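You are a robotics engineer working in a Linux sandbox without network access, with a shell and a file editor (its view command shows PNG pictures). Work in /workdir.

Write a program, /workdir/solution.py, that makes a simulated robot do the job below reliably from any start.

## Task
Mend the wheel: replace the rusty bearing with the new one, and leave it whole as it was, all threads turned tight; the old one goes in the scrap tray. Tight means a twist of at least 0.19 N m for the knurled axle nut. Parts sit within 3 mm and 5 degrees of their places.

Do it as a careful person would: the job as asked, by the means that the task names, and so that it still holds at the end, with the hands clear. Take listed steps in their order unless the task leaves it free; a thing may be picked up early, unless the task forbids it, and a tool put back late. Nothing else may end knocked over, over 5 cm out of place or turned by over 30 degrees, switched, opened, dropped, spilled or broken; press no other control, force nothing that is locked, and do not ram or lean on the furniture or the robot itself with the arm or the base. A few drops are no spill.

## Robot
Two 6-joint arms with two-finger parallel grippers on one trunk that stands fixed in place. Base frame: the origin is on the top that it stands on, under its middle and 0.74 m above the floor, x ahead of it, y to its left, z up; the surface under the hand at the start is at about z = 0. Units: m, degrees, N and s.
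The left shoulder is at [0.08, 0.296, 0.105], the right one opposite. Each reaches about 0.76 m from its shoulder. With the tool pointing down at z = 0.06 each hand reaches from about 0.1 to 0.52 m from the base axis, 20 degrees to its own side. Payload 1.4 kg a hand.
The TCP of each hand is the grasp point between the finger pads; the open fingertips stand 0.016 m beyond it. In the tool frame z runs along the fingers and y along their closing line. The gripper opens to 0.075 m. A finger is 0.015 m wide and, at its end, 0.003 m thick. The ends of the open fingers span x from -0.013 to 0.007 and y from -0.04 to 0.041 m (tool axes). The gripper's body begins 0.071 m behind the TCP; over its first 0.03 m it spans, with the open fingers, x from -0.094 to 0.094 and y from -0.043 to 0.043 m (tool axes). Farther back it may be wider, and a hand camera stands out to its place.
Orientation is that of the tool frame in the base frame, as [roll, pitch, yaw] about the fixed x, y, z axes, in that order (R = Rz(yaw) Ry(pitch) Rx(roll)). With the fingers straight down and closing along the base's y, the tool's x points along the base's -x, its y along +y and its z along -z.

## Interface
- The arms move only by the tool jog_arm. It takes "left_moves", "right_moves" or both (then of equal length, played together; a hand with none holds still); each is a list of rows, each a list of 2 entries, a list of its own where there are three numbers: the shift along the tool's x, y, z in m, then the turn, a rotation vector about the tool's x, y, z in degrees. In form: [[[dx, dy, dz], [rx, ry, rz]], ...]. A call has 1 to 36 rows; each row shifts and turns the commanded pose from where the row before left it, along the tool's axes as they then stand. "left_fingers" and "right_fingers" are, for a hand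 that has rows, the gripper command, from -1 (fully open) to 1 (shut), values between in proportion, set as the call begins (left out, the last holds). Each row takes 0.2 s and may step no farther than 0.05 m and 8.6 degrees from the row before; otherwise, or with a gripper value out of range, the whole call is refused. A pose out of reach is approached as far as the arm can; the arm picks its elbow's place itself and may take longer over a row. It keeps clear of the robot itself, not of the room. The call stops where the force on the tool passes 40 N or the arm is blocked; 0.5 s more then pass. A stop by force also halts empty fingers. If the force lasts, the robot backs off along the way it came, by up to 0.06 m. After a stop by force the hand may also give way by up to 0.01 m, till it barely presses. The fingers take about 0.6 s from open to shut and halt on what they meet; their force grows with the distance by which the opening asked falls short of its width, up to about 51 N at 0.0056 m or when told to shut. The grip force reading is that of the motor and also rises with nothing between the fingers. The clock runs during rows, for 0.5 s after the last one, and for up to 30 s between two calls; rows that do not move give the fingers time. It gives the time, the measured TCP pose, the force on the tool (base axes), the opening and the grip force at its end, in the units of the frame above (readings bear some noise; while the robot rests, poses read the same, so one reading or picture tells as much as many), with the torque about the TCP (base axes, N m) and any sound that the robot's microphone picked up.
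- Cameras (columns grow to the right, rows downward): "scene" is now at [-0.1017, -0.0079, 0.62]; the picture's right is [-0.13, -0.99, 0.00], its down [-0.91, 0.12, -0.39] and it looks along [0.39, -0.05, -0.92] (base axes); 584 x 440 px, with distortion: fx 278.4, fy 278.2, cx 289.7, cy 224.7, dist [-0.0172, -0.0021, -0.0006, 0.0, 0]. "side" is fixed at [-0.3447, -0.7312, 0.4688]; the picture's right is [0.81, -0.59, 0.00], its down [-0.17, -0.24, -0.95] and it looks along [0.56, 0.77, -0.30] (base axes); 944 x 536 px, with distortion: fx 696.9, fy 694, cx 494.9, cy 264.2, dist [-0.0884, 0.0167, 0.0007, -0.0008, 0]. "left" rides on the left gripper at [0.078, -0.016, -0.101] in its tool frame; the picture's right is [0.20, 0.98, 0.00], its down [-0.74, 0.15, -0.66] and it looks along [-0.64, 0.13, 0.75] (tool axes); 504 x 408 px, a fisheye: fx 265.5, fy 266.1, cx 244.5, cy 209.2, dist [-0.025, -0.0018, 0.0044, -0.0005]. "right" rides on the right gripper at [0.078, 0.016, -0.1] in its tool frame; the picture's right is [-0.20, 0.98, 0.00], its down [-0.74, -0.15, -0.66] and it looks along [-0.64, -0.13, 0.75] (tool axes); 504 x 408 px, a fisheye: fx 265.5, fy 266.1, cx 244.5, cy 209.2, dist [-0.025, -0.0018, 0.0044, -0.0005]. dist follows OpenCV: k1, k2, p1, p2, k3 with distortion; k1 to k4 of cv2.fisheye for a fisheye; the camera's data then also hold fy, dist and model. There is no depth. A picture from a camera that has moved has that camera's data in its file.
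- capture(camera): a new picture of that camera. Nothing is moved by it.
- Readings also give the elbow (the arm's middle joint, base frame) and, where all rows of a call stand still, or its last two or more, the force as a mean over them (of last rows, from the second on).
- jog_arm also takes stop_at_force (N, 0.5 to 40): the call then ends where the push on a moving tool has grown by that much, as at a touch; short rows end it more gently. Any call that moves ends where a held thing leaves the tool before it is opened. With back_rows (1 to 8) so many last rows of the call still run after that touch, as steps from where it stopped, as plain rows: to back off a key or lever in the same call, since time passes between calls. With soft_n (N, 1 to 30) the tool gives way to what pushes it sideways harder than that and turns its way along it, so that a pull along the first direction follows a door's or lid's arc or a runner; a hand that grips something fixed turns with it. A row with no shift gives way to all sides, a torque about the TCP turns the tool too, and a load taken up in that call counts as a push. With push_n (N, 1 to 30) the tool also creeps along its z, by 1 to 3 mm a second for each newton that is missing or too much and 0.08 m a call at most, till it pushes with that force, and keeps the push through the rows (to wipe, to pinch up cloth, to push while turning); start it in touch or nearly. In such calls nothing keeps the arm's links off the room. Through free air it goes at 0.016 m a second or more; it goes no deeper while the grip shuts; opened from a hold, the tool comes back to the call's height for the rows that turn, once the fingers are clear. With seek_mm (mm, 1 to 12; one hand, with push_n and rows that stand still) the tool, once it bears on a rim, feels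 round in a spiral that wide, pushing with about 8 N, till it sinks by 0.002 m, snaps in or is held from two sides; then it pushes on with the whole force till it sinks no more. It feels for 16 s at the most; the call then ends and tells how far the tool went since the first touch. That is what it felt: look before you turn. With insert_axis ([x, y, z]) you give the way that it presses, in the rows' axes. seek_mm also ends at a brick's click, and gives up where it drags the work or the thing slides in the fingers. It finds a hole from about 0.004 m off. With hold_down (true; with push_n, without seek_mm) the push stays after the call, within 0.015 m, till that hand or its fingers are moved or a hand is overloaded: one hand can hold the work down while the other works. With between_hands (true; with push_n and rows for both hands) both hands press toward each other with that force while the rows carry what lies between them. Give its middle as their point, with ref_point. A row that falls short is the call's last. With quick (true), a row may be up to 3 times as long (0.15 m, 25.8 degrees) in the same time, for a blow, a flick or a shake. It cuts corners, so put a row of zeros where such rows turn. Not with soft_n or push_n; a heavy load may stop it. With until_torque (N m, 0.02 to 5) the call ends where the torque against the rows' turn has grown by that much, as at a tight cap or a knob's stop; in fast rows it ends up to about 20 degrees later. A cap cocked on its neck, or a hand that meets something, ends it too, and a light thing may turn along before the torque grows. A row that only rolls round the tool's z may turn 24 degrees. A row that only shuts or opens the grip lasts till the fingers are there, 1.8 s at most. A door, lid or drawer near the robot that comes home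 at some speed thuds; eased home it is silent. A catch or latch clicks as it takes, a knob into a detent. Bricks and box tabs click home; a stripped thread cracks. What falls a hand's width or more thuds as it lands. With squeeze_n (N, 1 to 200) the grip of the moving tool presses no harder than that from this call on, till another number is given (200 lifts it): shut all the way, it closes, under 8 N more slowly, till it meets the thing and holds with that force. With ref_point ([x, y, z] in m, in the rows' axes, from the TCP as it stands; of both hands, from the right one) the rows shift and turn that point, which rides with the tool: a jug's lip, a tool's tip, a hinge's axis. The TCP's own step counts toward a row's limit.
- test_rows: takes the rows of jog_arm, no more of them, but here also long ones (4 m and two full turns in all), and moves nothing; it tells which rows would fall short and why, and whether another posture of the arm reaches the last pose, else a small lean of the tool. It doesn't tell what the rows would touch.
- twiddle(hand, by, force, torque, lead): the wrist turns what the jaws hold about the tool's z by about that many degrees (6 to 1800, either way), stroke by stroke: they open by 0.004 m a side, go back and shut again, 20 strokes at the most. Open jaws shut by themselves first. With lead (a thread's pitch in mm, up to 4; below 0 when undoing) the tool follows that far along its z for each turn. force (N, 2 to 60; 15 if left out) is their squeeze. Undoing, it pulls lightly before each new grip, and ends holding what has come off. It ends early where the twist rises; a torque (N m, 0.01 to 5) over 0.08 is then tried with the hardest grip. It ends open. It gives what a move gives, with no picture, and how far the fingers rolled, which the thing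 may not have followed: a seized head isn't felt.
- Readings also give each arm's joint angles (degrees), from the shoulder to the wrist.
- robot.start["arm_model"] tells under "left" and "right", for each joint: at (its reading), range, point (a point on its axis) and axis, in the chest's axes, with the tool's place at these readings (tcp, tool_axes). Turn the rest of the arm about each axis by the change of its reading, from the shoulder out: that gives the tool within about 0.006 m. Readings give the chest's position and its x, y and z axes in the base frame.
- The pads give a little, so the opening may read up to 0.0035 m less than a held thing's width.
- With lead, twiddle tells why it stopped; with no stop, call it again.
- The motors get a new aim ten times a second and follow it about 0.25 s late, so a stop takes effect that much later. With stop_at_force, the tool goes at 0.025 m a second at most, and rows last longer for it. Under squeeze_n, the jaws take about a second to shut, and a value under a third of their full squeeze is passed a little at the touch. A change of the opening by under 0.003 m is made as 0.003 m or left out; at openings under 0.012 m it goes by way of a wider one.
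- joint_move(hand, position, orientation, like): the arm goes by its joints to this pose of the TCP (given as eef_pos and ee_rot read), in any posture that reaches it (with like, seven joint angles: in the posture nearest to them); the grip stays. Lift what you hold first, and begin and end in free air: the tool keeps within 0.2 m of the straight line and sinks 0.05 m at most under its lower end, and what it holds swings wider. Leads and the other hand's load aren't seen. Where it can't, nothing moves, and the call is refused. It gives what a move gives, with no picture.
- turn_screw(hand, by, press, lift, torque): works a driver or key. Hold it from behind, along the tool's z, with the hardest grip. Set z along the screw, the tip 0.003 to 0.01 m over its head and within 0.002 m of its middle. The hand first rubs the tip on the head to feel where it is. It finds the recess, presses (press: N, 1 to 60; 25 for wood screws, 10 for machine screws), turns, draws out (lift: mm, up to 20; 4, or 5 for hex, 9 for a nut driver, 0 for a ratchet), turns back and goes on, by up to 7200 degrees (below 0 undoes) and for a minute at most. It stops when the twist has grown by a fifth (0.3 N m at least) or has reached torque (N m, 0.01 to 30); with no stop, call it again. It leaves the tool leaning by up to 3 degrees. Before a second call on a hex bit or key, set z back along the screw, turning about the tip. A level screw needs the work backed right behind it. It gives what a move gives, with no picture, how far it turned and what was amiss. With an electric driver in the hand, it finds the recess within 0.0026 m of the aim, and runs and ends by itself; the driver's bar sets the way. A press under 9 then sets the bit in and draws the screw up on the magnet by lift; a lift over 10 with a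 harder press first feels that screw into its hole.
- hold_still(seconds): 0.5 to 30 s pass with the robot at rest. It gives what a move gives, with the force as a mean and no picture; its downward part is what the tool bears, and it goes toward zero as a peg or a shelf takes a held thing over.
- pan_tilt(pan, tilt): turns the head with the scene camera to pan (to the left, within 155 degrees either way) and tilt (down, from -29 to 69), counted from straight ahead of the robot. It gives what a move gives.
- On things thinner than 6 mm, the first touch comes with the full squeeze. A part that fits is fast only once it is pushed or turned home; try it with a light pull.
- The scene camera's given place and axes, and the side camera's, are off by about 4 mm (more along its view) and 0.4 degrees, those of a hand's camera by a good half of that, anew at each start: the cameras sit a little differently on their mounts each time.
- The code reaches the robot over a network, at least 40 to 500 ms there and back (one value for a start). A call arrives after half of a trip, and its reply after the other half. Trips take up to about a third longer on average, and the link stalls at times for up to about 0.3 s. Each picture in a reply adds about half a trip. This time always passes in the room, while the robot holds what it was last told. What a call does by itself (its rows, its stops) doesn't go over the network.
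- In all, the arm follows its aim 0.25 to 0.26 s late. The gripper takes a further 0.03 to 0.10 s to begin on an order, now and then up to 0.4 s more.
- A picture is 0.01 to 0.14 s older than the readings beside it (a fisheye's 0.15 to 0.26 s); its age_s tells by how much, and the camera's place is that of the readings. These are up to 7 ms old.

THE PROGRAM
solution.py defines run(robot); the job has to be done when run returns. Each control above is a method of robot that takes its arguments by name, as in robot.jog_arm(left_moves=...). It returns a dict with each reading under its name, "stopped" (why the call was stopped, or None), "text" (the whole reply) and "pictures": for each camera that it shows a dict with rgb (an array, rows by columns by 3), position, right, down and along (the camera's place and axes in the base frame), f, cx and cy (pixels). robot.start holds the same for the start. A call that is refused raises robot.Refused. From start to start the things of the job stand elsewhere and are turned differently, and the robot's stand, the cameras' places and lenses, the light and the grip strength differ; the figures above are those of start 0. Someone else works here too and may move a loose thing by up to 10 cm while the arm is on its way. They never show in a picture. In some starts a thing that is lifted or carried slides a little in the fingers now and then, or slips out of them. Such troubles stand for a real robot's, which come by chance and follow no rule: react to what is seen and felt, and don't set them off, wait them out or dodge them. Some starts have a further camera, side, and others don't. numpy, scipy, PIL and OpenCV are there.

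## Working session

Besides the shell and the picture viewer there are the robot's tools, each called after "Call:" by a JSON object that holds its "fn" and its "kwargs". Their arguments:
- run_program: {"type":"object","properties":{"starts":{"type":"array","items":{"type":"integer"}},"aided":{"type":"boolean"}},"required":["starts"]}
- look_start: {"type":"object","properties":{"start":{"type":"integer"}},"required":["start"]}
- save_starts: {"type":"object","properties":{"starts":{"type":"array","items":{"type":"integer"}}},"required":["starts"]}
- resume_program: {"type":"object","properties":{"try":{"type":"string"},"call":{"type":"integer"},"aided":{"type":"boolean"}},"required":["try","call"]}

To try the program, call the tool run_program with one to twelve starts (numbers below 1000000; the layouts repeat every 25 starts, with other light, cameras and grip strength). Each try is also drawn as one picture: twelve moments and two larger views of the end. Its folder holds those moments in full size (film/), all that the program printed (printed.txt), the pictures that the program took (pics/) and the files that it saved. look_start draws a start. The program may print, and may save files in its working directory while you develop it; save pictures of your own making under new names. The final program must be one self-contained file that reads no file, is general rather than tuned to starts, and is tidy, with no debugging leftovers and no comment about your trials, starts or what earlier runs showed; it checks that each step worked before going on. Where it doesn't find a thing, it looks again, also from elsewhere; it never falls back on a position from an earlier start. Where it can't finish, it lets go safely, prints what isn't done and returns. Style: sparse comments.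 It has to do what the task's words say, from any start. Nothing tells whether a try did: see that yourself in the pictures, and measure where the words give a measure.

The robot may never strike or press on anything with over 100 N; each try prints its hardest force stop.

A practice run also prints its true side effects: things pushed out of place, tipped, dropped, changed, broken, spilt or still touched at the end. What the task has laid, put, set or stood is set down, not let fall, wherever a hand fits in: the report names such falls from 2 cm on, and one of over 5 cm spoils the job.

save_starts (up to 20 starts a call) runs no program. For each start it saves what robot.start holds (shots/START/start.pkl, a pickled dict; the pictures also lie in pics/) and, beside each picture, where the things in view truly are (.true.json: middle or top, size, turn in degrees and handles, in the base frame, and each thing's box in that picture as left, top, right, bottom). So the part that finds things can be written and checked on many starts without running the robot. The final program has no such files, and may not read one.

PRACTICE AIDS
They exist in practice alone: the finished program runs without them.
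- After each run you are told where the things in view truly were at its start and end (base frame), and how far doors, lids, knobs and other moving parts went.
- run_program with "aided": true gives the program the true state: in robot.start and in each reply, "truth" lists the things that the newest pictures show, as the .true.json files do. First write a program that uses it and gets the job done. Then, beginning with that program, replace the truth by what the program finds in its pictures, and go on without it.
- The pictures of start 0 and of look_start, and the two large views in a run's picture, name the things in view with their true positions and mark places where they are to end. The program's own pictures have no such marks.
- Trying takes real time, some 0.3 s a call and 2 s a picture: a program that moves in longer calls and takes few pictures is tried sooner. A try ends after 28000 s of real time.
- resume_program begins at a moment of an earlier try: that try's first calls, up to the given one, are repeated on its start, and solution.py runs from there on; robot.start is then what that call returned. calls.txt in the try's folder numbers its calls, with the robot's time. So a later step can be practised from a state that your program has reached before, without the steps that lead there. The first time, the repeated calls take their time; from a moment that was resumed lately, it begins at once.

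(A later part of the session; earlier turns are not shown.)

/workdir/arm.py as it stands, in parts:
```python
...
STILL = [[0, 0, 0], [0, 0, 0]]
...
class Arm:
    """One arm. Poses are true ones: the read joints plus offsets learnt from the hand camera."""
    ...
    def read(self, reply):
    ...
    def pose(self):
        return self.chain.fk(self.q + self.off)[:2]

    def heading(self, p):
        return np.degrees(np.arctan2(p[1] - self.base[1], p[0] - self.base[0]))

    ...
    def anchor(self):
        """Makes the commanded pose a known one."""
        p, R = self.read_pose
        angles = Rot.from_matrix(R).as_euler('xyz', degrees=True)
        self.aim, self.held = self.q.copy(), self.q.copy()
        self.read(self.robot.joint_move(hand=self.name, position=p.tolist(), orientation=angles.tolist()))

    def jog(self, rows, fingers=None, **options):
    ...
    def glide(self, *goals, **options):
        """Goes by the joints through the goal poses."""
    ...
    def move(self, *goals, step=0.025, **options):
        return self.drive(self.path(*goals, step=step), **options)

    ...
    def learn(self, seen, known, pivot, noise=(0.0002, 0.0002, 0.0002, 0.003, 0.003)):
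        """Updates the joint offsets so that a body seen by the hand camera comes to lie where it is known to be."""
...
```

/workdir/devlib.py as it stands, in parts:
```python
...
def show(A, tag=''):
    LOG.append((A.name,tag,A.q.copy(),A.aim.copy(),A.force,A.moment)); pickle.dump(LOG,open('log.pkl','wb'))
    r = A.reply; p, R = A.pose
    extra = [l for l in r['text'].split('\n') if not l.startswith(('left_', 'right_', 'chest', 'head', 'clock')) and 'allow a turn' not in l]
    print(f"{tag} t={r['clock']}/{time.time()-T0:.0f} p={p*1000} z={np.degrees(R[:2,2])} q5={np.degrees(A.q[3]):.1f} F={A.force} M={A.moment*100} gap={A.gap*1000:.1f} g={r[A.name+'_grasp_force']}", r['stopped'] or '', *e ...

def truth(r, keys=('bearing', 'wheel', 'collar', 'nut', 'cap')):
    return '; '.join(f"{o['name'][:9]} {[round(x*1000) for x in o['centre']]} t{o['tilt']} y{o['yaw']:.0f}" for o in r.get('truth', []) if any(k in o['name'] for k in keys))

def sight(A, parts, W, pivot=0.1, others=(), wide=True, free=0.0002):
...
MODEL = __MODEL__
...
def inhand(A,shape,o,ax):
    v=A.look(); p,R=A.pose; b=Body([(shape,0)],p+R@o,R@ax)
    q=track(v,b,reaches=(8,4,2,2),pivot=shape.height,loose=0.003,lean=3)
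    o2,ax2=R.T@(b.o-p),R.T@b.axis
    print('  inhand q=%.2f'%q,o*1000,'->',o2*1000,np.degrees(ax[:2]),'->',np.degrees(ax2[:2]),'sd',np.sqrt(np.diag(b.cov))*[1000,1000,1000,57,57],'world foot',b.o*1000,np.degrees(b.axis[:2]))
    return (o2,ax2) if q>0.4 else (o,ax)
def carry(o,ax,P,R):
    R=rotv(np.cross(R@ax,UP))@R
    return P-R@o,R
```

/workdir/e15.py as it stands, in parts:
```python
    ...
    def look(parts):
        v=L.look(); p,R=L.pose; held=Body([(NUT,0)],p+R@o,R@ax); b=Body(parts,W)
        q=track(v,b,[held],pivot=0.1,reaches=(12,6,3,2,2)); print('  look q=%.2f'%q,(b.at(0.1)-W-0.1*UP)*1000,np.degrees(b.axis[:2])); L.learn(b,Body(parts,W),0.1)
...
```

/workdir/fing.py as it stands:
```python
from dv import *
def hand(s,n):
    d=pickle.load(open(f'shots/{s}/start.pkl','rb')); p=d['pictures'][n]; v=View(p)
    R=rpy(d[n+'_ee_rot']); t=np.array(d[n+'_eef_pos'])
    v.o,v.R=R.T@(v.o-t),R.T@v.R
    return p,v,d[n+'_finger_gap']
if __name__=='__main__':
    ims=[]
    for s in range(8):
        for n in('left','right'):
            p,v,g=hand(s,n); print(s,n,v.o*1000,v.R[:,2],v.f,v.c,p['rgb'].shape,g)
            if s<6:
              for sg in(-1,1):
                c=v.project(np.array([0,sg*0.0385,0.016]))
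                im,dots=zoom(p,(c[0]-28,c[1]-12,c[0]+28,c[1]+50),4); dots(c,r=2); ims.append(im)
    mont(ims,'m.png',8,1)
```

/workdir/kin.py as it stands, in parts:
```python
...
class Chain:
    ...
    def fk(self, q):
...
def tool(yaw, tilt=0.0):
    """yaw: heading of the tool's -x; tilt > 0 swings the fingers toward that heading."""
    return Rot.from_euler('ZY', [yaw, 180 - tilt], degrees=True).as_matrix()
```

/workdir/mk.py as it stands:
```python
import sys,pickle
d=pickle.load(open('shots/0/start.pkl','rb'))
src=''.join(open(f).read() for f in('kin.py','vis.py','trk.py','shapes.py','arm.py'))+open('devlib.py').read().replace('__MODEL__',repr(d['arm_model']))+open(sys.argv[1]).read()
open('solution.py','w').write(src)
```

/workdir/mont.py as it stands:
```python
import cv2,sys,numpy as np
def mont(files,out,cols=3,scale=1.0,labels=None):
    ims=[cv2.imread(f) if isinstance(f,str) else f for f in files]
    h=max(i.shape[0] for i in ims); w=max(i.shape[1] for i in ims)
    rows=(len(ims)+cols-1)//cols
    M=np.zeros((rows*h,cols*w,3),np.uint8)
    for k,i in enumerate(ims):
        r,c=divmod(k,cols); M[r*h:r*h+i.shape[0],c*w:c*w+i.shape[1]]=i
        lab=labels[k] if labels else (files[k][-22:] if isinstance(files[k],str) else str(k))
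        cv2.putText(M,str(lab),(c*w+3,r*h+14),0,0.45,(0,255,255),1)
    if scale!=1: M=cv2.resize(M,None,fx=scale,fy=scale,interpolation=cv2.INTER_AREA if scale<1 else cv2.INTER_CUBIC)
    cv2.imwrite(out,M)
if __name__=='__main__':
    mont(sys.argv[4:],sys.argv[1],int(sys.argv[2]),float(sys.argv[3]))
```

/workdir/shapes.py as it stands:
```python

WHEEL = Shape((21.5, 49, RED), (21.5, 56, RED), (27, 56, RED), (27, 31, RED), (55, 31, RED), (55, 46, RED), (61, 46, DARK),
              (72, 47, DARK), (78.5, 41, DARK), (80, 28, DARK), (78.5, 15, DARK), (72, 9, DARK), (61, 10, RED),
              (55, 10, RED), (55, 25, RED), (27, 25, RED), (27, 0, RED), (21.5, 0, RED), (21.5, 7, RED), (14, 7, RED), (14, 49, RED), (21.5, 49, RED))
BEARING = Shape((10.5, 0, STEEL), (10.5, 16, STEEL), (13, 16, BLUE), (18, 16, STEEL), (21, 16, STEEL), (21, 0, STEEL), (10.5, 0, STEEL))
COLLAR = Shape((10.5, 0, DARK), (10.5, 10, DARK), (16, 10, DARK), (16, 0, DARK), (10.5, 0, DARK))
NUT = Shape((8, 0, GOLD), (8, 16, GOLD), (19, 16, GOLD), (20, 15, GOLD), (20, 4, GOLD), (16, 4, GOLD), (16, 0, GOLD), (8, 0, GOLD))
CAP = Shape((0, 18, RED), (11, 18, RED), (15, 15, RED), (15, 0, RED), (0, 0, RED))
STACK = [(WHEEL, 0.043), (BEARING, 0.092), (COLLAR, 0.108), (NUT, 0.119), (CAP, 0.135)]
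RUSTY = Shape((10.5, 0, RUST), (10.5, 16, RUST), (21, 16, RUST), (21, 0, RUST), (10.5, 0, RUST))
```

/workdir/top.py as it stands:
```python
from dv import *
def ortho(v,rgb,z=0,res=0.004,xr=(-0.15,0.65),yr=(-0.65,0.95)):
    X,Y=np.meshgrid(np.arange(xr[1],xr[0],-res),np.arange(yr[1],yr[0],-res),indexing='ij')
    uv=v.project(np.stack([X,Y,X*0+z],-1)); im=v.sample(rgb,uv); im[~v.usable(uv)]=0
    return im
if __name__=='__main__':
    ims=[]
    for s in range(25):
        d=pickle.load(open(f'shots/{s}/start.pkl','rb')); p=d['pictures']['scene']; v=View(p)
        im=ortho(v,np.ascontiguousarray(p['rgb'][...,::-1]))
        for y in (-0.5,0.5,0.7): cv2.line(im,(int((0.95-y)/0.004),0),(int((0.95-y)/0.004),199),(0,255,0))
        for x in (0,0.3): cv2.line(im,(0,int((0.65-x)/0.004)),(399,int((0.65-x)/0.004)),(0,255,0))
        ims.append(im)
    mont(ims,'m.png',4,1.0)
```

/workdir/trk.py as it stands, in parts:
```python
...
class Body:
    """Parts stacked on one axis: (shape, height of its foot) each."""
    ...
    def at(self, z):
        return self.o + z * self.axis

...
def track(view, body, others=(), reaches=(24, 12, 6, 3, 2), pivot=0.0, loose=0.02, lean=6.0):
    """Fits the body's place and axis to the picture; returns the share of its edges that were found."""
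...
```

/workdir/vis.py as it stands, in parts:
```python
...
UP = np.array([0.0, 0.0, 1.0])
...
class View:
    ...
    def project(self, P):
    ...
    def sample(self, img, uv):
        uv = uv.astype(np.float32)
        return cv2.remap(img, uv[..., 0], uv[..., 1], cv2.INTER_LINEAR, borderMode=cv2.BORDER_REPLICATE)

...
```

```bash
cd /workdir && cat > an4.py <<'E'
from dv import *
np.set_printoptions(precision=2, suppress=True, linewidth=200)
d=pickle.load(open('shots/0/start.pkl','rb'))
ch={n:Chain(d['arm_model'][n],np.array(d['chest position'])) for n in('left','right')}
for r,sl in (('017',slice(0,12)),('016',slice(11,21)),('015',slice(0,10))):
    last=None
    for n,tag,q,aim,F,M in pickle.load(open(f'runs/{r}_start0/log.pkl','rb'))[sl]:
        J=ch[n].fk(q)[2]; print(tag[:10].ljust(10),np.degrees(q-(q if last is None else last)),np.degrees(aim-q),-J.T@np.r_[F,M]); last=q
    print()
E
python3 an4.py
```

```text
           [0. 0. 0. 0. 0. 0.] [ 0.45 -1.38 -1.3   1.06 -0.33 -0.42] [ 0.2  -0.98 -0.48  0.54 -0.19 -0.02]
           [ 0.21 -0.51  2.85 -2.45  0.2   0.21] [ 0.42 -1.19  0.46 -0.16  0.52  0.39] [ 0.36  0.16  2.13  1.71 -0.11  0.08]
turned     [-8.47 -9.48 10.18 -0.52  0.63 87.12] [-0.26 -1.04  0.32 -0.39 -1.31 -0.09] [ 0.15  0.27  1.66  1.18  0.1  -0.2 ]
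down 0.131 [ 0.25 -0.08  1.1  -1.09 -0.1  -0.75] [ 0.27 -1.05  0.22 -0.21 -1.21 -0.34] [ 0.6   0.25  1.94  1.45 -0.15 -0.32]
down 0.128 [-0.35  0.07  0.5  -0.47 -0.09  0.15] [-0.16 -1.17  0.46 -0.43 -1.11  0.52] [-0.04  0.22  1.37  0.97  0.1  -0.11]
down 0.125 [ 0.42 -0.54  0.58 -0.65  0.06  0.14] [ 0.2  -0.68  0.61 -0.46 -1.18  0.38] [ 0.76  0.5   1.94  1.22 -0.15 -0.19]
down 0.122 [-0.34 -0.42  0.56 -0.53 -0.02 -0.03] [-0.24 -0.26  0.77 -0.61 -1.15 -0.6 ] [ 0.1   0.77  2.23  1.22  0.2  -0.27]
stroke 0 y [  17.45    0.8    -1.07    0.99   -0.6  -172.78] [ 0.25 -0.54  1.01 -1.32 -0.55 -0.65] [ 0.25  0.98  1.97  0.93 -0.34  0.09]
stroke 1 y [ 0.27  0.    0.26 -0.22  0.99  0.78] [ 0.72 -0.74  0.65 -0.81 -1.54 -0.69] [ 0.68  0.89  1.6   1.03 -0.65  0.1 ]
stroke 2 y [ 0.05 -0.04  0.16 -0.23 -0.09 -0.04] [ 0.67 -0.71  0.68 -0.76 -1.45 -0.64] [ 0.27  0.84  2.3   1.31 -0.46  0.2 ]
stroke 3 y [-0.04  0.2   0.06  0.06  0.18 -0.05] [ 0.71 -0.92  0.81 -1.   -1.63 -0.59] [ 0.28  0.82  1.71  1.08 -0.41  0.09]
stroke 4 y [ 0.23 -0.18  0.54 -0.54  0.31  0.04] [ 0.48 -0.75  0.46 -0.64 -0.74 -0.63] [ 0.1   0.9   1.51  0.91 -0.26  0.03]

at         [0. 0. 0. 0. 0. 0.] [ 0.29  0.81  0.25 -0.41  0.44  0.36] [ 0.2   0.51  0.33 -0.23 -0.13  0.12]
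grip       [ 0.01  0.06 -0.02 -0.05  0.    0.01] [ 0.28  0.74  0.27 -0.36  0.43  0.35] [ 0.25  0.93  0.81 -0.1  -0.07  0.04]
up         [  0.45  -3.37 -30.27  34.13   0.15   0.45] [-0.17  0.52 -1.24  0.49  0.27 -0.1 ] [ 0.12 -0.7  -1.66 -0.71 -0.04  0.05]
above      [105.12   5.37  -6.31   1.37  -1.44  -1.18] [-0.48 -0.96  0.84 -0.49  0.23  0.02] [ 0.28  0.29  1.62  1.17 -0.1   0.09]
down 0.146 [-0.31  0.98  0.07  0.7  -0.96 -0.81] [-0.6   0.43  0.71  0.45 -0.55 -0.55] [-0.33  0.43  0.38  0.01  0.21 -0.14]
down 0.135 [-0.05 -0.13  2.88 -3.05  0.18 -0.15] [-0.55 -1.15  0.76 -0.38  0.47 -0.41] [-0.25  0.23  1.63  1.21  0.32 -0.11]
down 0.122 [-0.09 -0.03  3.21 -3.   -0.26  0.4 ] [-0.44 -1.42  0.84 -0.37 -0.47  0.19] [-0.4   0.14  1.85  1.48  0.25 -0.04]
down 0.11  [ 0.07 -0.54  3.23 -3.09  0.09 -0.03] [-0.52 -1.02  0.49 -0.02  0.64 -0.77] [-0.53  0.32  1.54  1.11  0.35 -0.14]
down 0.1 l [-0.02 -0.27  2.09 -2.11 -0.11 -0.02] [-0.5  -0.78  0.7  -0.18  0.74 -0.75] [-0.5   0.64  2.18  1.37  0.32 -0.1 ]
down 0.094 [-0.01 -0.71  1.02 -1.01 -0.01 -0.01] [-0.49 -0.07  1.02 -0.52  0.75 -0.74] [-0.78  1.35  2.69  1.1   0.42 -0.12]

down       [0. 0. 0. 0. 0. 0.] [-0.29  0.76  0.84 -0.5  -0.58 -0.49] [-0.49  0.81  0.79  0.1   0.4  -0.06]
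down       [ 0.33  1.56  5.4  -6.62  0.13  0.16] [ 0.13  0.61  0.74 -0.58  0.47  0.35] [-0.02  0.71  0.32 -0.17  0.25  0.07]
down       [-0.5   1.47  4.19 -5.92 -0.06 -0.53] [-0.14  0.88  0.39 -0.23 -0.66 -0.11] [ 0.01  1.04  1.11  0.26  0.26 -0.07]
at         [ 0.35  1.09  2.17 -3.61 -0.01  0.36] [ 0.29  1.05  0.25  0.03 -0.65  0.52] [ 0.25  0.71  0.49 -0.01  0.05  0.06]
grip       [-0.01  0.26 -0.02  0.25 -0.11 -0.11] [ 0.3   0.79  0.27 -0.22 -0.54  0.63] [-0.06  0.66 -0.03 -0.34  0.09  0.09]
lift 0.005 [-0.35 -0.03 -1.11  1.75  0.28  0.25] [-0.13 -0.95 -0.99  0.47  0.39  0.38] [ 0.09 -1.07 -0.37  0.31 -0.37 -0.02]
lift 0.02  [ 0.29 -0.75 -2.27  3.37 -0.09 -0.24] [ 0.34 -1.41 -0.84  0.44 -0.72 -0.38] [-0.05 -1.5  -1.57 -0.36 -0.53  0.08]
lift 0.06  [ 0.   -2.22 -6.38  8.77 -0.03  0.48] [ 0.34 -1.55 -1.02  0.59 -0.69  0.14] [-0.11 -1.61 -1.17  0.05 -0.41  0.03]
lift 0.09  [ 0.1  -1.19 -5.76  6.93  0.   -0.17] [ 0.23 -1.27 -1.07  0.38 -0.68 -0.69] [ 0.4  -1.4  -1.15 -0.07 -0.62 -0.01]
lift 0.125 [-0.32 -0.15 -8.17  8.28  0.   -0.38] [-0.18 -1.22 -0.77  0.04 -0.69 -0.31] [ 0.2  -0.84  0.07  0.57 -0.21 -0.11]
```

```bash
cd /workdir && cat > e16.py <<'E'
def run(robot):
    L=Arm(robot,'left',MODEL['left']); L.anchor()
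    L.off=np.radians([1.447, -0.15, 0.648, -0.367, 2.193, -0.006]); L.cov*=0.05; off=L.off.copy()
    W=np.array([0.165,0.05,0]); az=L.heading(W)
    def tr(*keys): 
        t=robot.capture(camera='side'); print('   ',truth(t,keys))
    shape=CAP; zg=0.017
    P=np.array([0.265,0.25,0.]); R=tool(L.heading(P)+50,15); parts=[(shape,0)]
    L.glide((P+[0,0,0.17],R),fingers=-1); L.move((P+[0,0,0.08],R))
    P=sight(L,parts,P,pivot=shape.height,free=0.05)
    L.move((P+[0,0,zg+0.025]-0.003*R[:,2],R),step=0.015)
    P=sight(L,parts,P,pivot=shape.height,free=0.05)
    G=P+[0,0,zg]-0.003*R[:,2]
    L.move((G,R),step=0.006); show(L,'at')
    L.jog([STILL]*4,fingers=1); show(L,'grip'); p,R=L.pose
    o,ax=inhand(L,shape,R.T@(P-p)*[1,0,1],R.T@UP)
    L.move((np.r_[G[:2],0.17],R),step=0.02); show(L,'up'); tr('cap')
    L.off=off
    R=tool(az,15)
    L.glide(carry(o,ax,W+[0,0,0.155],R)); L.move(carry(o,ax,W+[0,0,0.15],R)); show(L)
    o,ax=inhand(L,shape,o,ax)
    v=L.look(); p,R1=L.pose; held=Body([(shape,0)],p+R1@o,R1@ax); b=Body(STACK[:4],W)
    q=track(v,b,[held],pivot=0.125,reaches=(12,6,3,2,2)); print('  look q=%.2f'%q,(b.at(0.125)-W-0.125*UP)*1000,np.degrees(b.axis[:2])); L.learn(b,Body(STACK[:4],W),0.125)
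    for z in (0.147,0.143,0.14,0.137,0.134):
        g=carry(o,ax,W+[0,0,z],R); L.move(g,step=0.003); show(L,'down %g lag %s'%(z,(L.pose[0]-g[0])*1000)); tr('cap')
    for f in (4,8,12,16,20,25):
        L.move(g,push=f); show(L,'push %g lag %s'%(f,(L.pose[0]-g[0])*1000)); tr('cap')
    L.move(g); show(L)
    for f in (-4,-7):
        L.move(g,push=f); show(L,'pull %g lag %s'%(f,(L.pose[0]-g[0])*1000)); tr('cap')
    L.move(g,push=20); show(L);L.move(g); show(L)
    L.jog([STILL]*2,fingers=-1); L.move((W+[0,0,0.19],R)); sight(L,STACK,W); tr('cap')
    L.glide((np.array([0.25,0.3,0.18]),tool(0,10)))
E
python3 mk.py e16.py; tail -1 runs/017_start0/calls.txt
```

```text
418 777.5 s capture
```

Call:
{"fn": "resume_program", "kwargs": {"try": "017_start0", "call": 418, "aided": true}}

```text
start 0: the program ran to its end; ended at 838 s after 49 calls; force stops 0; side effects: none; picture: runs/018_start0/film.png
truly, at the start (base frame, m): bearing middle [0.041, -0.127, 0.008], turned -161.0 degrees; sack truck wheel middle [0.165, 0.05, 0.071], turned -90.0 degrees; bearing middle [0.165, 0.05, 0.1], turned -90.0 degrees; spacer collar middle [0.165, 0.05, 0.113], turned -90.0 degrees; knurled axle nut middle [0.165, 0.05, 0.127], turned -90.0 degrees; hub cap middle [0.165, 0.05, 0.144], turned -90.0 degrees; scrap tray inside top [0.26, -0.22, 0.004], turned -90.0 degrees; leaflet middle [0.398, 0.096, 0.133], turned -91.0 degrees; scrap tray middle [0.26, -0.22, 0.018], turned -90.0 degrees; deadbolt middle [0.665, -0.01, 0.01], turned -11.0 degrees
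truly, at the end (base frame, m): sack truck wheel middle [0.165, 0.05, 0.071], turned -85.0 degrees; bearing middle [0.165, 0.05, 0.1], turned -85.0 degrees; spacer collar middle [0.165, 0.05, 0.113], turned -88.0 degrees; knurled axle nut middle [0.165, 0.05, 0.127], turned -80.0 degrees; hub cap middle [0.165, 0.05, 0.144], turned -141.0 degrees; rusty bearing middle [0.268, -0.219, 0.012], turned -22.0 degrees; scrap tray inside top [0.265, -0.225, 0.004], turned -91.0 degrees; scrap tray middle [0.265, -0.225, 0.018], turned -91.0 degrees; leaflet middle [0.414, 0.095, 0.133], turned -94.0 degrees
  5.6 -14.1] q5=69.0 F=[ 3.2 -5.3  3.6] M=[ 9.  8. -8.] gap=28.6 g=51.2 
    hub cap [165, 49, 150] t1 y-140
down 0.14 lag [ 0.8  1.  -1.1] t=810.0/290 p=[168.8  51.2 157.4] z=[  5.7 -13.9] q5=68.6 F=[ 1.3 -5.   3.3] M=[ 8. 10.  2.] gap=28.6 g=51.0 
    hub cap [165, 50, 148] t1 y-140
down 0.137 lag [-1.6  0.1 -0.3] t=811.4/294 p=[166.4  50.3 155.2] z=[  5.4 -14.1] q5=68.0 F=[ 2.1 -3.2  2.8] M=[ 7. -7. -2.] gap=28.6 g=51.0 
    hub cap [165, 50, 145] t1 y-140
down 0.134 lag [0.4 0.8 2.3] t=813.6/298 p=[168.4  51.  154.8] z=[  6.  -14.3] q5=67.5 F=[ 1.3 -3.2  5.6] M=[11.  9. -8.] gap=28.6 g=51.1 
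    hub cap [165, 50, 145] t2 y-140
push 4 lag [-1.7 -0.   1.4] t=815.0/301 p=[166.3  50.2 153.9] z=[  5.7 -14.4] q5=67.4 F=[0.5 1.9 8.6] M=[19. -3.  9.] gap=28.6 g=50.7 
    hub cap [165, 50, 145] t2 y-140
push 8 lag [-0.2  1.   0.3] t=816.4/305 p=[167.8  51.2 152.8] z=[  5.7 -14.1] q5=67.4 F=[-1.7  0.5 14. ] M=[29.  1. -7.] gap=28.6 g=50.7  heard: snap
    hub cap [165, 50, 144] t1 y-140
push 12 lag [-0.1  0.8  0.3] t=817.7/308 p=[167.9  51.  152.8] z=[  5.6 -13.8] q5=67.8 F=[-3.8  3.9  9.8] M=[ 21. -11.   6.] gap=28.6 g=50.9 
    hub cap [165, 50, 144] t1 y-140
push 16 lag [-0.   1.1  0. ] t=819.2/312 p=[168.   51.3 152.5] z=[  5.7 -14.1] q5=67.3 F=[-1.6 -2.8 19.2] M=[39.  0. 11.] gap=28.6 g=50.6 
    hub cap [165, 50, 144] t1 y-140
push 20 lag [-1.7  0.3 -0.6] t=820.5/316 p=[166.3  50.5 151.9] z=[  5.5 -13.5] q5=67.9 F=[-2.   3.6 18. ] M=[  9. -21.  -3.] gap=28.6 g=50.5 
    hub cap [165, 50, 144] t0 y-141
push 25 lag [-0.9  2.2 -4.1] t=821.9/321 p=[167.1  52.4 148.4] z=[  5.8 -14. ] q5=66.5 F=[-1.3 -1.  25.2] M=[36. -9.  8.] gap=28.6 g=51.1 
    hub cap [165, 50, 144] t0 y-141
 t=823.5/325 p=[167.6  50.7 153.4] z=[  5.6 -14.2] q5=67.5 F=[-2.6  3.8 -5.2] M=[-26. -31.   7.] gap=28.6 g=51.1 
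pull -4 lag [-0.8  0.3  1. ] t=824.8/327 p=[167.2  50.5 153.5] z=[  5.7 -14.2] q5=67.4 F=[1.2 0.1 1.6] M=[-6. -8.  3.] gap=28.6 g=51.0 
    hub cap [165, 50, 144] t0 y-141
pull -7 lag [-0.1  0.4  1. ] t=826.1/331 p=[167.9  50.6 153.5] z=[  5.6 -14.3] q5=67.4 F=[-1.   0.7 -3.4] M=[ 0. -9. 10.] gap=28.6 g=50.7 
    hub cap [165, 50, 144] t0 y-141
 t=827.7/335 p=[167.5  52.3 149.6] z=[  5.7 -13.5] q5=67.3 F=[-1.3 -0.3 23.7] M=[ 29. -10.  12.] gap=28.6 g=50.5 
 t=829.2/338 p=[168.   50.9 153.5] z=[  5.6 -14.3] q5=67.4 F=[-3.5  4.8 -5.4] M=[ -1. -18.   0.] gap=28.6 g=51.0 
  sight s=0.80 q=0.83 [0.4 0.4 0.5] [-0.4  0.5] sd [0.2 0.3 0.5 0.3 0.3]
    hub cap [165, 50, 144] t0 y-141
```

```bash
cd /workdir && cat > lst.py <<'E'
import json,glob,pickle
for s in range(25):
    T={}
    for f in glob.glob(f'shots/{s}/pics/*.true.json'):
        for t in json.load(open(f))['things']:
            if 'centre' in t: T[(t['name'],round(t['centre'][2],2))]=t
    g=lambda n,z=None:[t for k,t in T.items() if k[0]==n and (z is None or k[1]==z)]
    d=pickle.load(open(f'shots/{s}/start.pkl','rb'))
    f=lambda L:' '.join(f"{t['centre'][0]:.3f},{t['centre'][1]:.3f},y{t['yaw']:.0f}" for t in L)
    print(s,'W',f(g('sack truck wheel')),'B',f(g('bearing',0.01)),'T',f(g('scrap tray')),'L',f(g('leaflet')),g('leaflet')[0]['size'],'top',[k[0] for k in T if k[1]==0.1],[round(x,2) for x in d['left_eef_pos']+d['right_eef_pos']],d['head pan, tilt'])
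E
python3 lst.py; python3 - <<'E'
exec(open('/workdir/top.py').read().split("if __name__")[0])
ims=[]
for s in range(0,24,2):
    d=pickle.load(open(f'shots/{s+1}/start.pkl','rb')); p=d['pictures']['scene']; v=View(p)
    ims.append(ortho(v,np.ascontiguousarray(p['rgb'][...,::-1]),res=0.003,xr=(-0.12,0.6),yr=(-0.6,0.85)))
mont(ims,'m.png',3,1.0)
E
```

```text
0 W 0.165,0.050,y-90 B 0.041,-0.127,y-161 T 0.260,-0.220,y-90 L 0.398,0.096,y-91 [0.42, 0.193, 0.265] top ['bearing'] [0.3, 0.24, 0.13, 0.4, -0.29, 0.13] [-7.7, 66.8]
1 W 0.165,0.050,y-90 B 0.114,-0.097,y160 T 0.260,-0.220,y-90 L 0.448,0.114,y-80 [0.42, 0.193, 0.265] top ['bearing'] [0.31, 0.29, 0.12, 0.4, -0.29, 0.12] [-24.7, 64.0]
2 W 0.165,0.050,y-90 B 0.111,-0.098,y-143 T 0.260,-0.220,y-90 L 0.466,0.005,y-87 [0.42, 0.193, 0.265] top ['bearing'] [0.4, 0.29, 0.11, 0.4, -0.29, 0.12] [-21.5, 57.5]
3 W 0.165,0.000,y-90 B 0.121,-0.193,y81 T 0.260,-0.270,y-90 L 0.413,0.108,y-85 [0.42, 0.193, 0.265] top ['bearing'] [0.31, 0.29, 0.14, 0.4, -0.29, 0.13] [-19.1, 68.8]
4 W 0.165,0.050,y-90 B 0.198,-0.062,y34 T 0.260,-0.220,y-90 L 0.443,0.101,y-77 [0.42, 0.193, 0.265] top ['bearing'] [0.31, 0.29, 0.15, 0.4, -0.29, 0.12] [-14.8, 61.9]
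5 W 0.165,0.050,y-90 B 0.161,-0.194,y-138 T 0.260,-0.220,y-90 L 0.390,0.139,y-95 [0.42, 0.193, 0.265] top ['bearing'] [0.3, 0.29, 0.14, 0.4, -0.29, 0.13] [-4.3, 59.1]
6 W 0.165,0.050,y-90 B 0.245,-0.038,y-126 T 0.260,-0.220,y-90 L 0.459,0.046,y-94 [0.42, 0.193, 0.265] top ['bearing'] [0.31, 0.29, 0.12, 0.4, -0.29, 0.12] [-1.7, 64.4]
7 W 0.165,0.100,y-90 B 0.090,-0.031,y-79 T 0.260,-0.170,y-90 L 0.453,0.123,y-83 [0.42, 0.193, 0.265] top ['bearing'] [0.31, 0.29, 0.14, 0.4, -0.29, 0.13] [14.1, 68.8]
8 W 0.165,0.050,y-90 B 0.158,-0.128,y120 T 0.260,-0.220,y-90 L 0.474,0.080,y-96 [0.42, 0.193, 0.265] top ['bearing'] [0.4, 0.29, 0.14, 0.4, -0.29, 0.12] [-17.9, 67.6]
9 W 0.165,0.050,y-90 B 0.169,-0.070,y-69 T 0.260,-0.220,y-90 L 0.436,0.118,y-84 [0.42, 0.193, 0.265] top ['bearing'] [0.31, 0.29, 0.12, 0.4, -0.29, 0.13] [-5.3, 64.6]
10 W 0.165,0.050,y-90 B 0.034,-0.109,y129 T 0.260,-0.220,y-90 L 0.465,-0.029,y-87 [0.42, 0.193, 0.265] top ['bearing'] [0.39, 0.29, 0.12, 0.31, -0.29, 0.13] [-6.4, 67.6]
11 W 0.165,0.050,y-90 B 0.249,-0.055,y-153 T 0.260,-0.220,y-90 L 0.429,0.111,y-99 [0.42, 0.193, 0.265] top ['bearing'] [0.31, 0.29, 0.13, 0.4, -0.29, 0.12] [-10.7, 68.8]
12 W 0.165,0.100,y-90 B 0.274,-0.050,y133 T 0.260,-0.170,y-90 L 0.444,0.143,y-88 [0.42, 0.193, 0.265] top ['bearing'] [0.3, 0.29, 0.13, 0.4, -0.29, 0.13] [-2.8, 59.6]
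13 W 0.165,-0.050,y-90 B 0.028,-0.146,y-109 T 0.260,-0.320,y-90 L 0.437,0.033,y-109 [0.42, 0.193, 0.265] top ['bearing'] [0.4, 0.29, 0.12, 0.4, -0.29, 0.13] [-11.2, 66.7]
14 W 0.165,0.050,y-90 B 0.110,-0.102,y122 T 0.260,-0.220,y-90 L 0.487,-0.048,y-89 [0.42, 0.193, 0.265] top ['bearing'] [0.4, 0.29, 0.12, 0.39, -0.22, 0.13] [-9.7, 60.0]
15 W 0.165,0.050,y-90 B 0.133,-0.099,y-135 T 0.260,-0.220,y-90 L 0.488,0.015,y-90 [0.42, 0.193, 0.265] top ['bearing'] [0.4, 0.29, 0.12, 0.4, -0.29, 0.12] [-17.3, 58.7]
16 W 0.165,0.050,y-90 B 0.018,-0.125,y39 T 0.190,-0.098,y-89 L 0.418,0.129,y-86 [0.42, 0.193, 0.265] top ['bearing'] [0.3, 0.29, 0.14, 0.4, -0.29, 0.12] [-11.4, 68.5]
17 W 0.165,-0.050,y-90 B -0.003,-0.113,y-132 T 0.260,-0.320,y-90 L 0.447,-0.079,y-85 [0.42, 0.193, 0.265] top ['bearing'] [0.4, 0.29, 0.11, 0.31, -0.29, 0.13] [-34.9, 64.7]
18 W 0.165,0.000,y-90 B 0.004,-0.213,y171 T 0.260,-0.270,y-90 L 0.367,0.088,y-91 [0.42, 0.193, 0.265] top ['bearing'] [0.29, 0.37, 0.13, 0.4, -0.29, 0.12] [-16.1, 68.8]
19 W 0.165,0.100,y-90 B 0.116,-0.018,y152 T 0.260,-0.170,y-90 L 0.396,0.149,y-99 [0.42, 0.193, 0.265] top ['bearing'] [0.31, 0.29, 0.13, 0.4, -0.29, 0.13] [-1.7, 64.7]
20 W 0.165,0.050,y-90 B 0.142,-0.122,y-156 T 0.260,-0.220,y-90 L 0.460,0.113,y-87 [0.42, 0.193, 0.265] top ['bearing'] [0.31, 0.29, 0.12, 0.4, -0.29, 0.13] [0.2, 63.2]
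21 W 0.165,0.000,y-90 B 0.182,-0.126,y97 T 0.260,-0.270,y-90 L 0.446,0.089,y-87 [0.42, 0.193, 0.265] top ['bearing'] [0.31, 0.29, 0.14, 0.4, -0.29, 0.12] [-14.7, 68.8]
22 W 0.165,0.100,y-90 B 0.130,-0.129,y9 T 0.260,-0.170,y-90 L 0.447,0.159,y-98 [0.42, 0.193, 0.265] top ['bearing'] [0.31, 0.29, 0.13, 0.4, -0.29, 0.12] [-16.9, 68.8]
23 W 0.165,0.050,y-90 B 0.065,-0.111,y42 T 0.260,-0.220,y-90 L 0.477,-0.072,y-90 [0.42, 0.193, 0.265] top ['bearing'] [0.4, 0.29, 0.12, 0.31, -0.29, 0.13] [-1.1, 65.8]
24 W 0.165,0.050,y-90 B 0.133,-0.077,y-75 T 0.260,-0.220,y-90 L 0.421,0.120,y-96 [0.42, 0.193, 0.265] top ['bearing'] [0.31, 0.29, 0.13, 0.4, -0.29, 0.12] [-7.0, 61.6]
```

View /workdir/m.png

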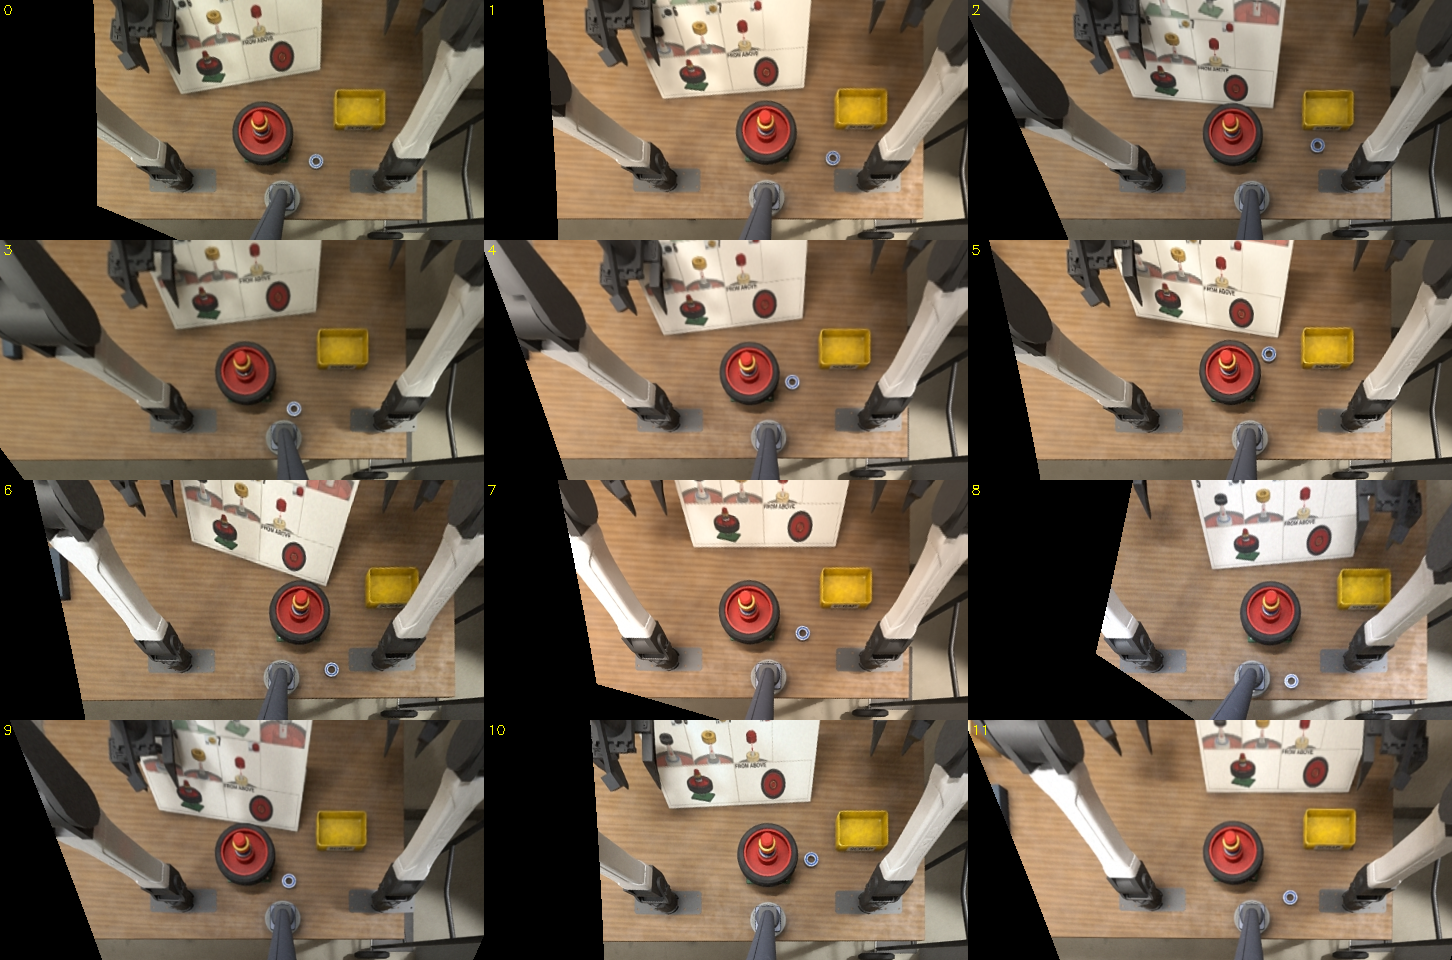

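```bash
cd /workdir && cat > z1.py <<'E'
from fing import *
exec(open('arm.py').read())
np.set_printoptions(precision=2)
def uvv(c): c=c+6.; return np.array([np.log(c[0]/c[1]),np.log(c[2]/c[1]),c.max()-6])
rows=[]
for s in range(40):
    row=[]
    for n in('left','right'):
        p,v,g=hand(s,n)
        P=np.array([(0.007,sg*(g/2+y),z) for sg in(-1,1) for y in (0.007,0.011,0.015) for z in(-0.04,-0.05,-0.06)])
        c=np.median(v.sample(v.rgb,v.project(P)[None])[0],0); row+=list(uvv(c))
        if n=='right':
            row+=list(uvv(np.median(v.rgb[60:260,150:350].reshape(-1,3),0)))
    d=pickle.load(open(f'shots/{s}/start.pkl','rb')); v=View(d['pictures']['scene'])
    X,Y=np.meshgrid(np.linspace(0,0.3,30),np.linspace(-0.3,0.3,50)); c=v.sample(v.rgb,v.project(np.stack([X,Y,0*X],-1))).reshape(-1,3)
    row+=list(uvv(np.median(c,0))); rows.append(row)
rows=np.array(rows); print('Lfinger u v top | Rfinger | Rwood | scene wood'); print(rows[:14]); print(rows.min(0),rows.max(0),rows.std(0),sep='\n'); print((rows[:,6:8]-rows[:,3:5]).std(0),(rows[:,6:8]-rows[:,3:5]).mean(0))
E
python3 z1.py
```

```text
Lfinger u v top | Rfinger | Rwood | scene wood
[[  0.08  -0.08  43.88   0.09  -0.13  42.     0.25  -0.33 104.61   0.28  -0.31 143.24]
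 [  0.08  -0.1   49.52   0.06  -0.13  41.33   0.24  -0.32  95.26   0.23  -0.34 130.36]
 [  0.06  -0.08  62.3    0.13  -0.12  39.62   0.3   -0.34  79.95   0.22  -0.28 129.37]
 [  0.07  -0.1   44.43   0.14  -0.22  41.01   0.28  -0.37  99.76   0.28  -0.31 149.19]
 [  0.08  -0.1   46.97   0.11  -0.15  50.32   0.28  -0.34 107.58   0.25  -0.3  130.36]
 [  0.04  -0.03  46.15  -0.02  -0.01  36.81   0.16  -0.23  83.43   0.23  -0.28 117.22]
 [  0.11  -0.12  52.71   0.16  -0.2   49.48   0.32  -0.39 107.26   0.29  -0.35 138.34]
 [  0.12  -0.04  46.4    0.08  -0.11  54.34   0.26  -0.32 110.8    0.23  -0.32 114.47]
 [  0.11  -0.08  51.69   0.12  -0.13  39.37   0.28  -0.34  90.63   0.27  -0.32 129.33]
 [  0.11  -0.13  65.84   0.14  -0.18  49.74   0.31  -0.38 105.86   0.27  -0.3  145.25]
 [  0.01  -0.05  41.24   0.1   -0.17  37.06   0.25  -0.4   89.7    0.33  -0.33 139.71]
 [  0.12  -0.11  56.49   0.1   -0.14  41.91   0.27  -0.32 105.45   0.26  -0.3  150.31]
 [  0.1   -0.08  44.3    0.12  -0.17  36.66   0.3   -0.34  90.58   0.3   -0.35 120.17]
 [  0.07  -0.07  45.99   0.06  -0.1   38.65   0.24  -0.33  84.17   0.24  -0.27 132.88]]
[ 0.   -0.17 41.24 -0.02 -0.22 36.66  0.16 -0.62 75.99  0.19 -0.36 85.82]
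[  0.18  -0.01  76.36   0.16  -0.01  64.95   0.32  -0.19 153.22   0.33  -0.2  161.51]
[ 0.04  0.03  8.72  0.04  0.05  5.87  0.04  0.07 14.16  0.03  0.04 14.62]
[0.01 0.06] [ 0.16 -0.2 ]
```

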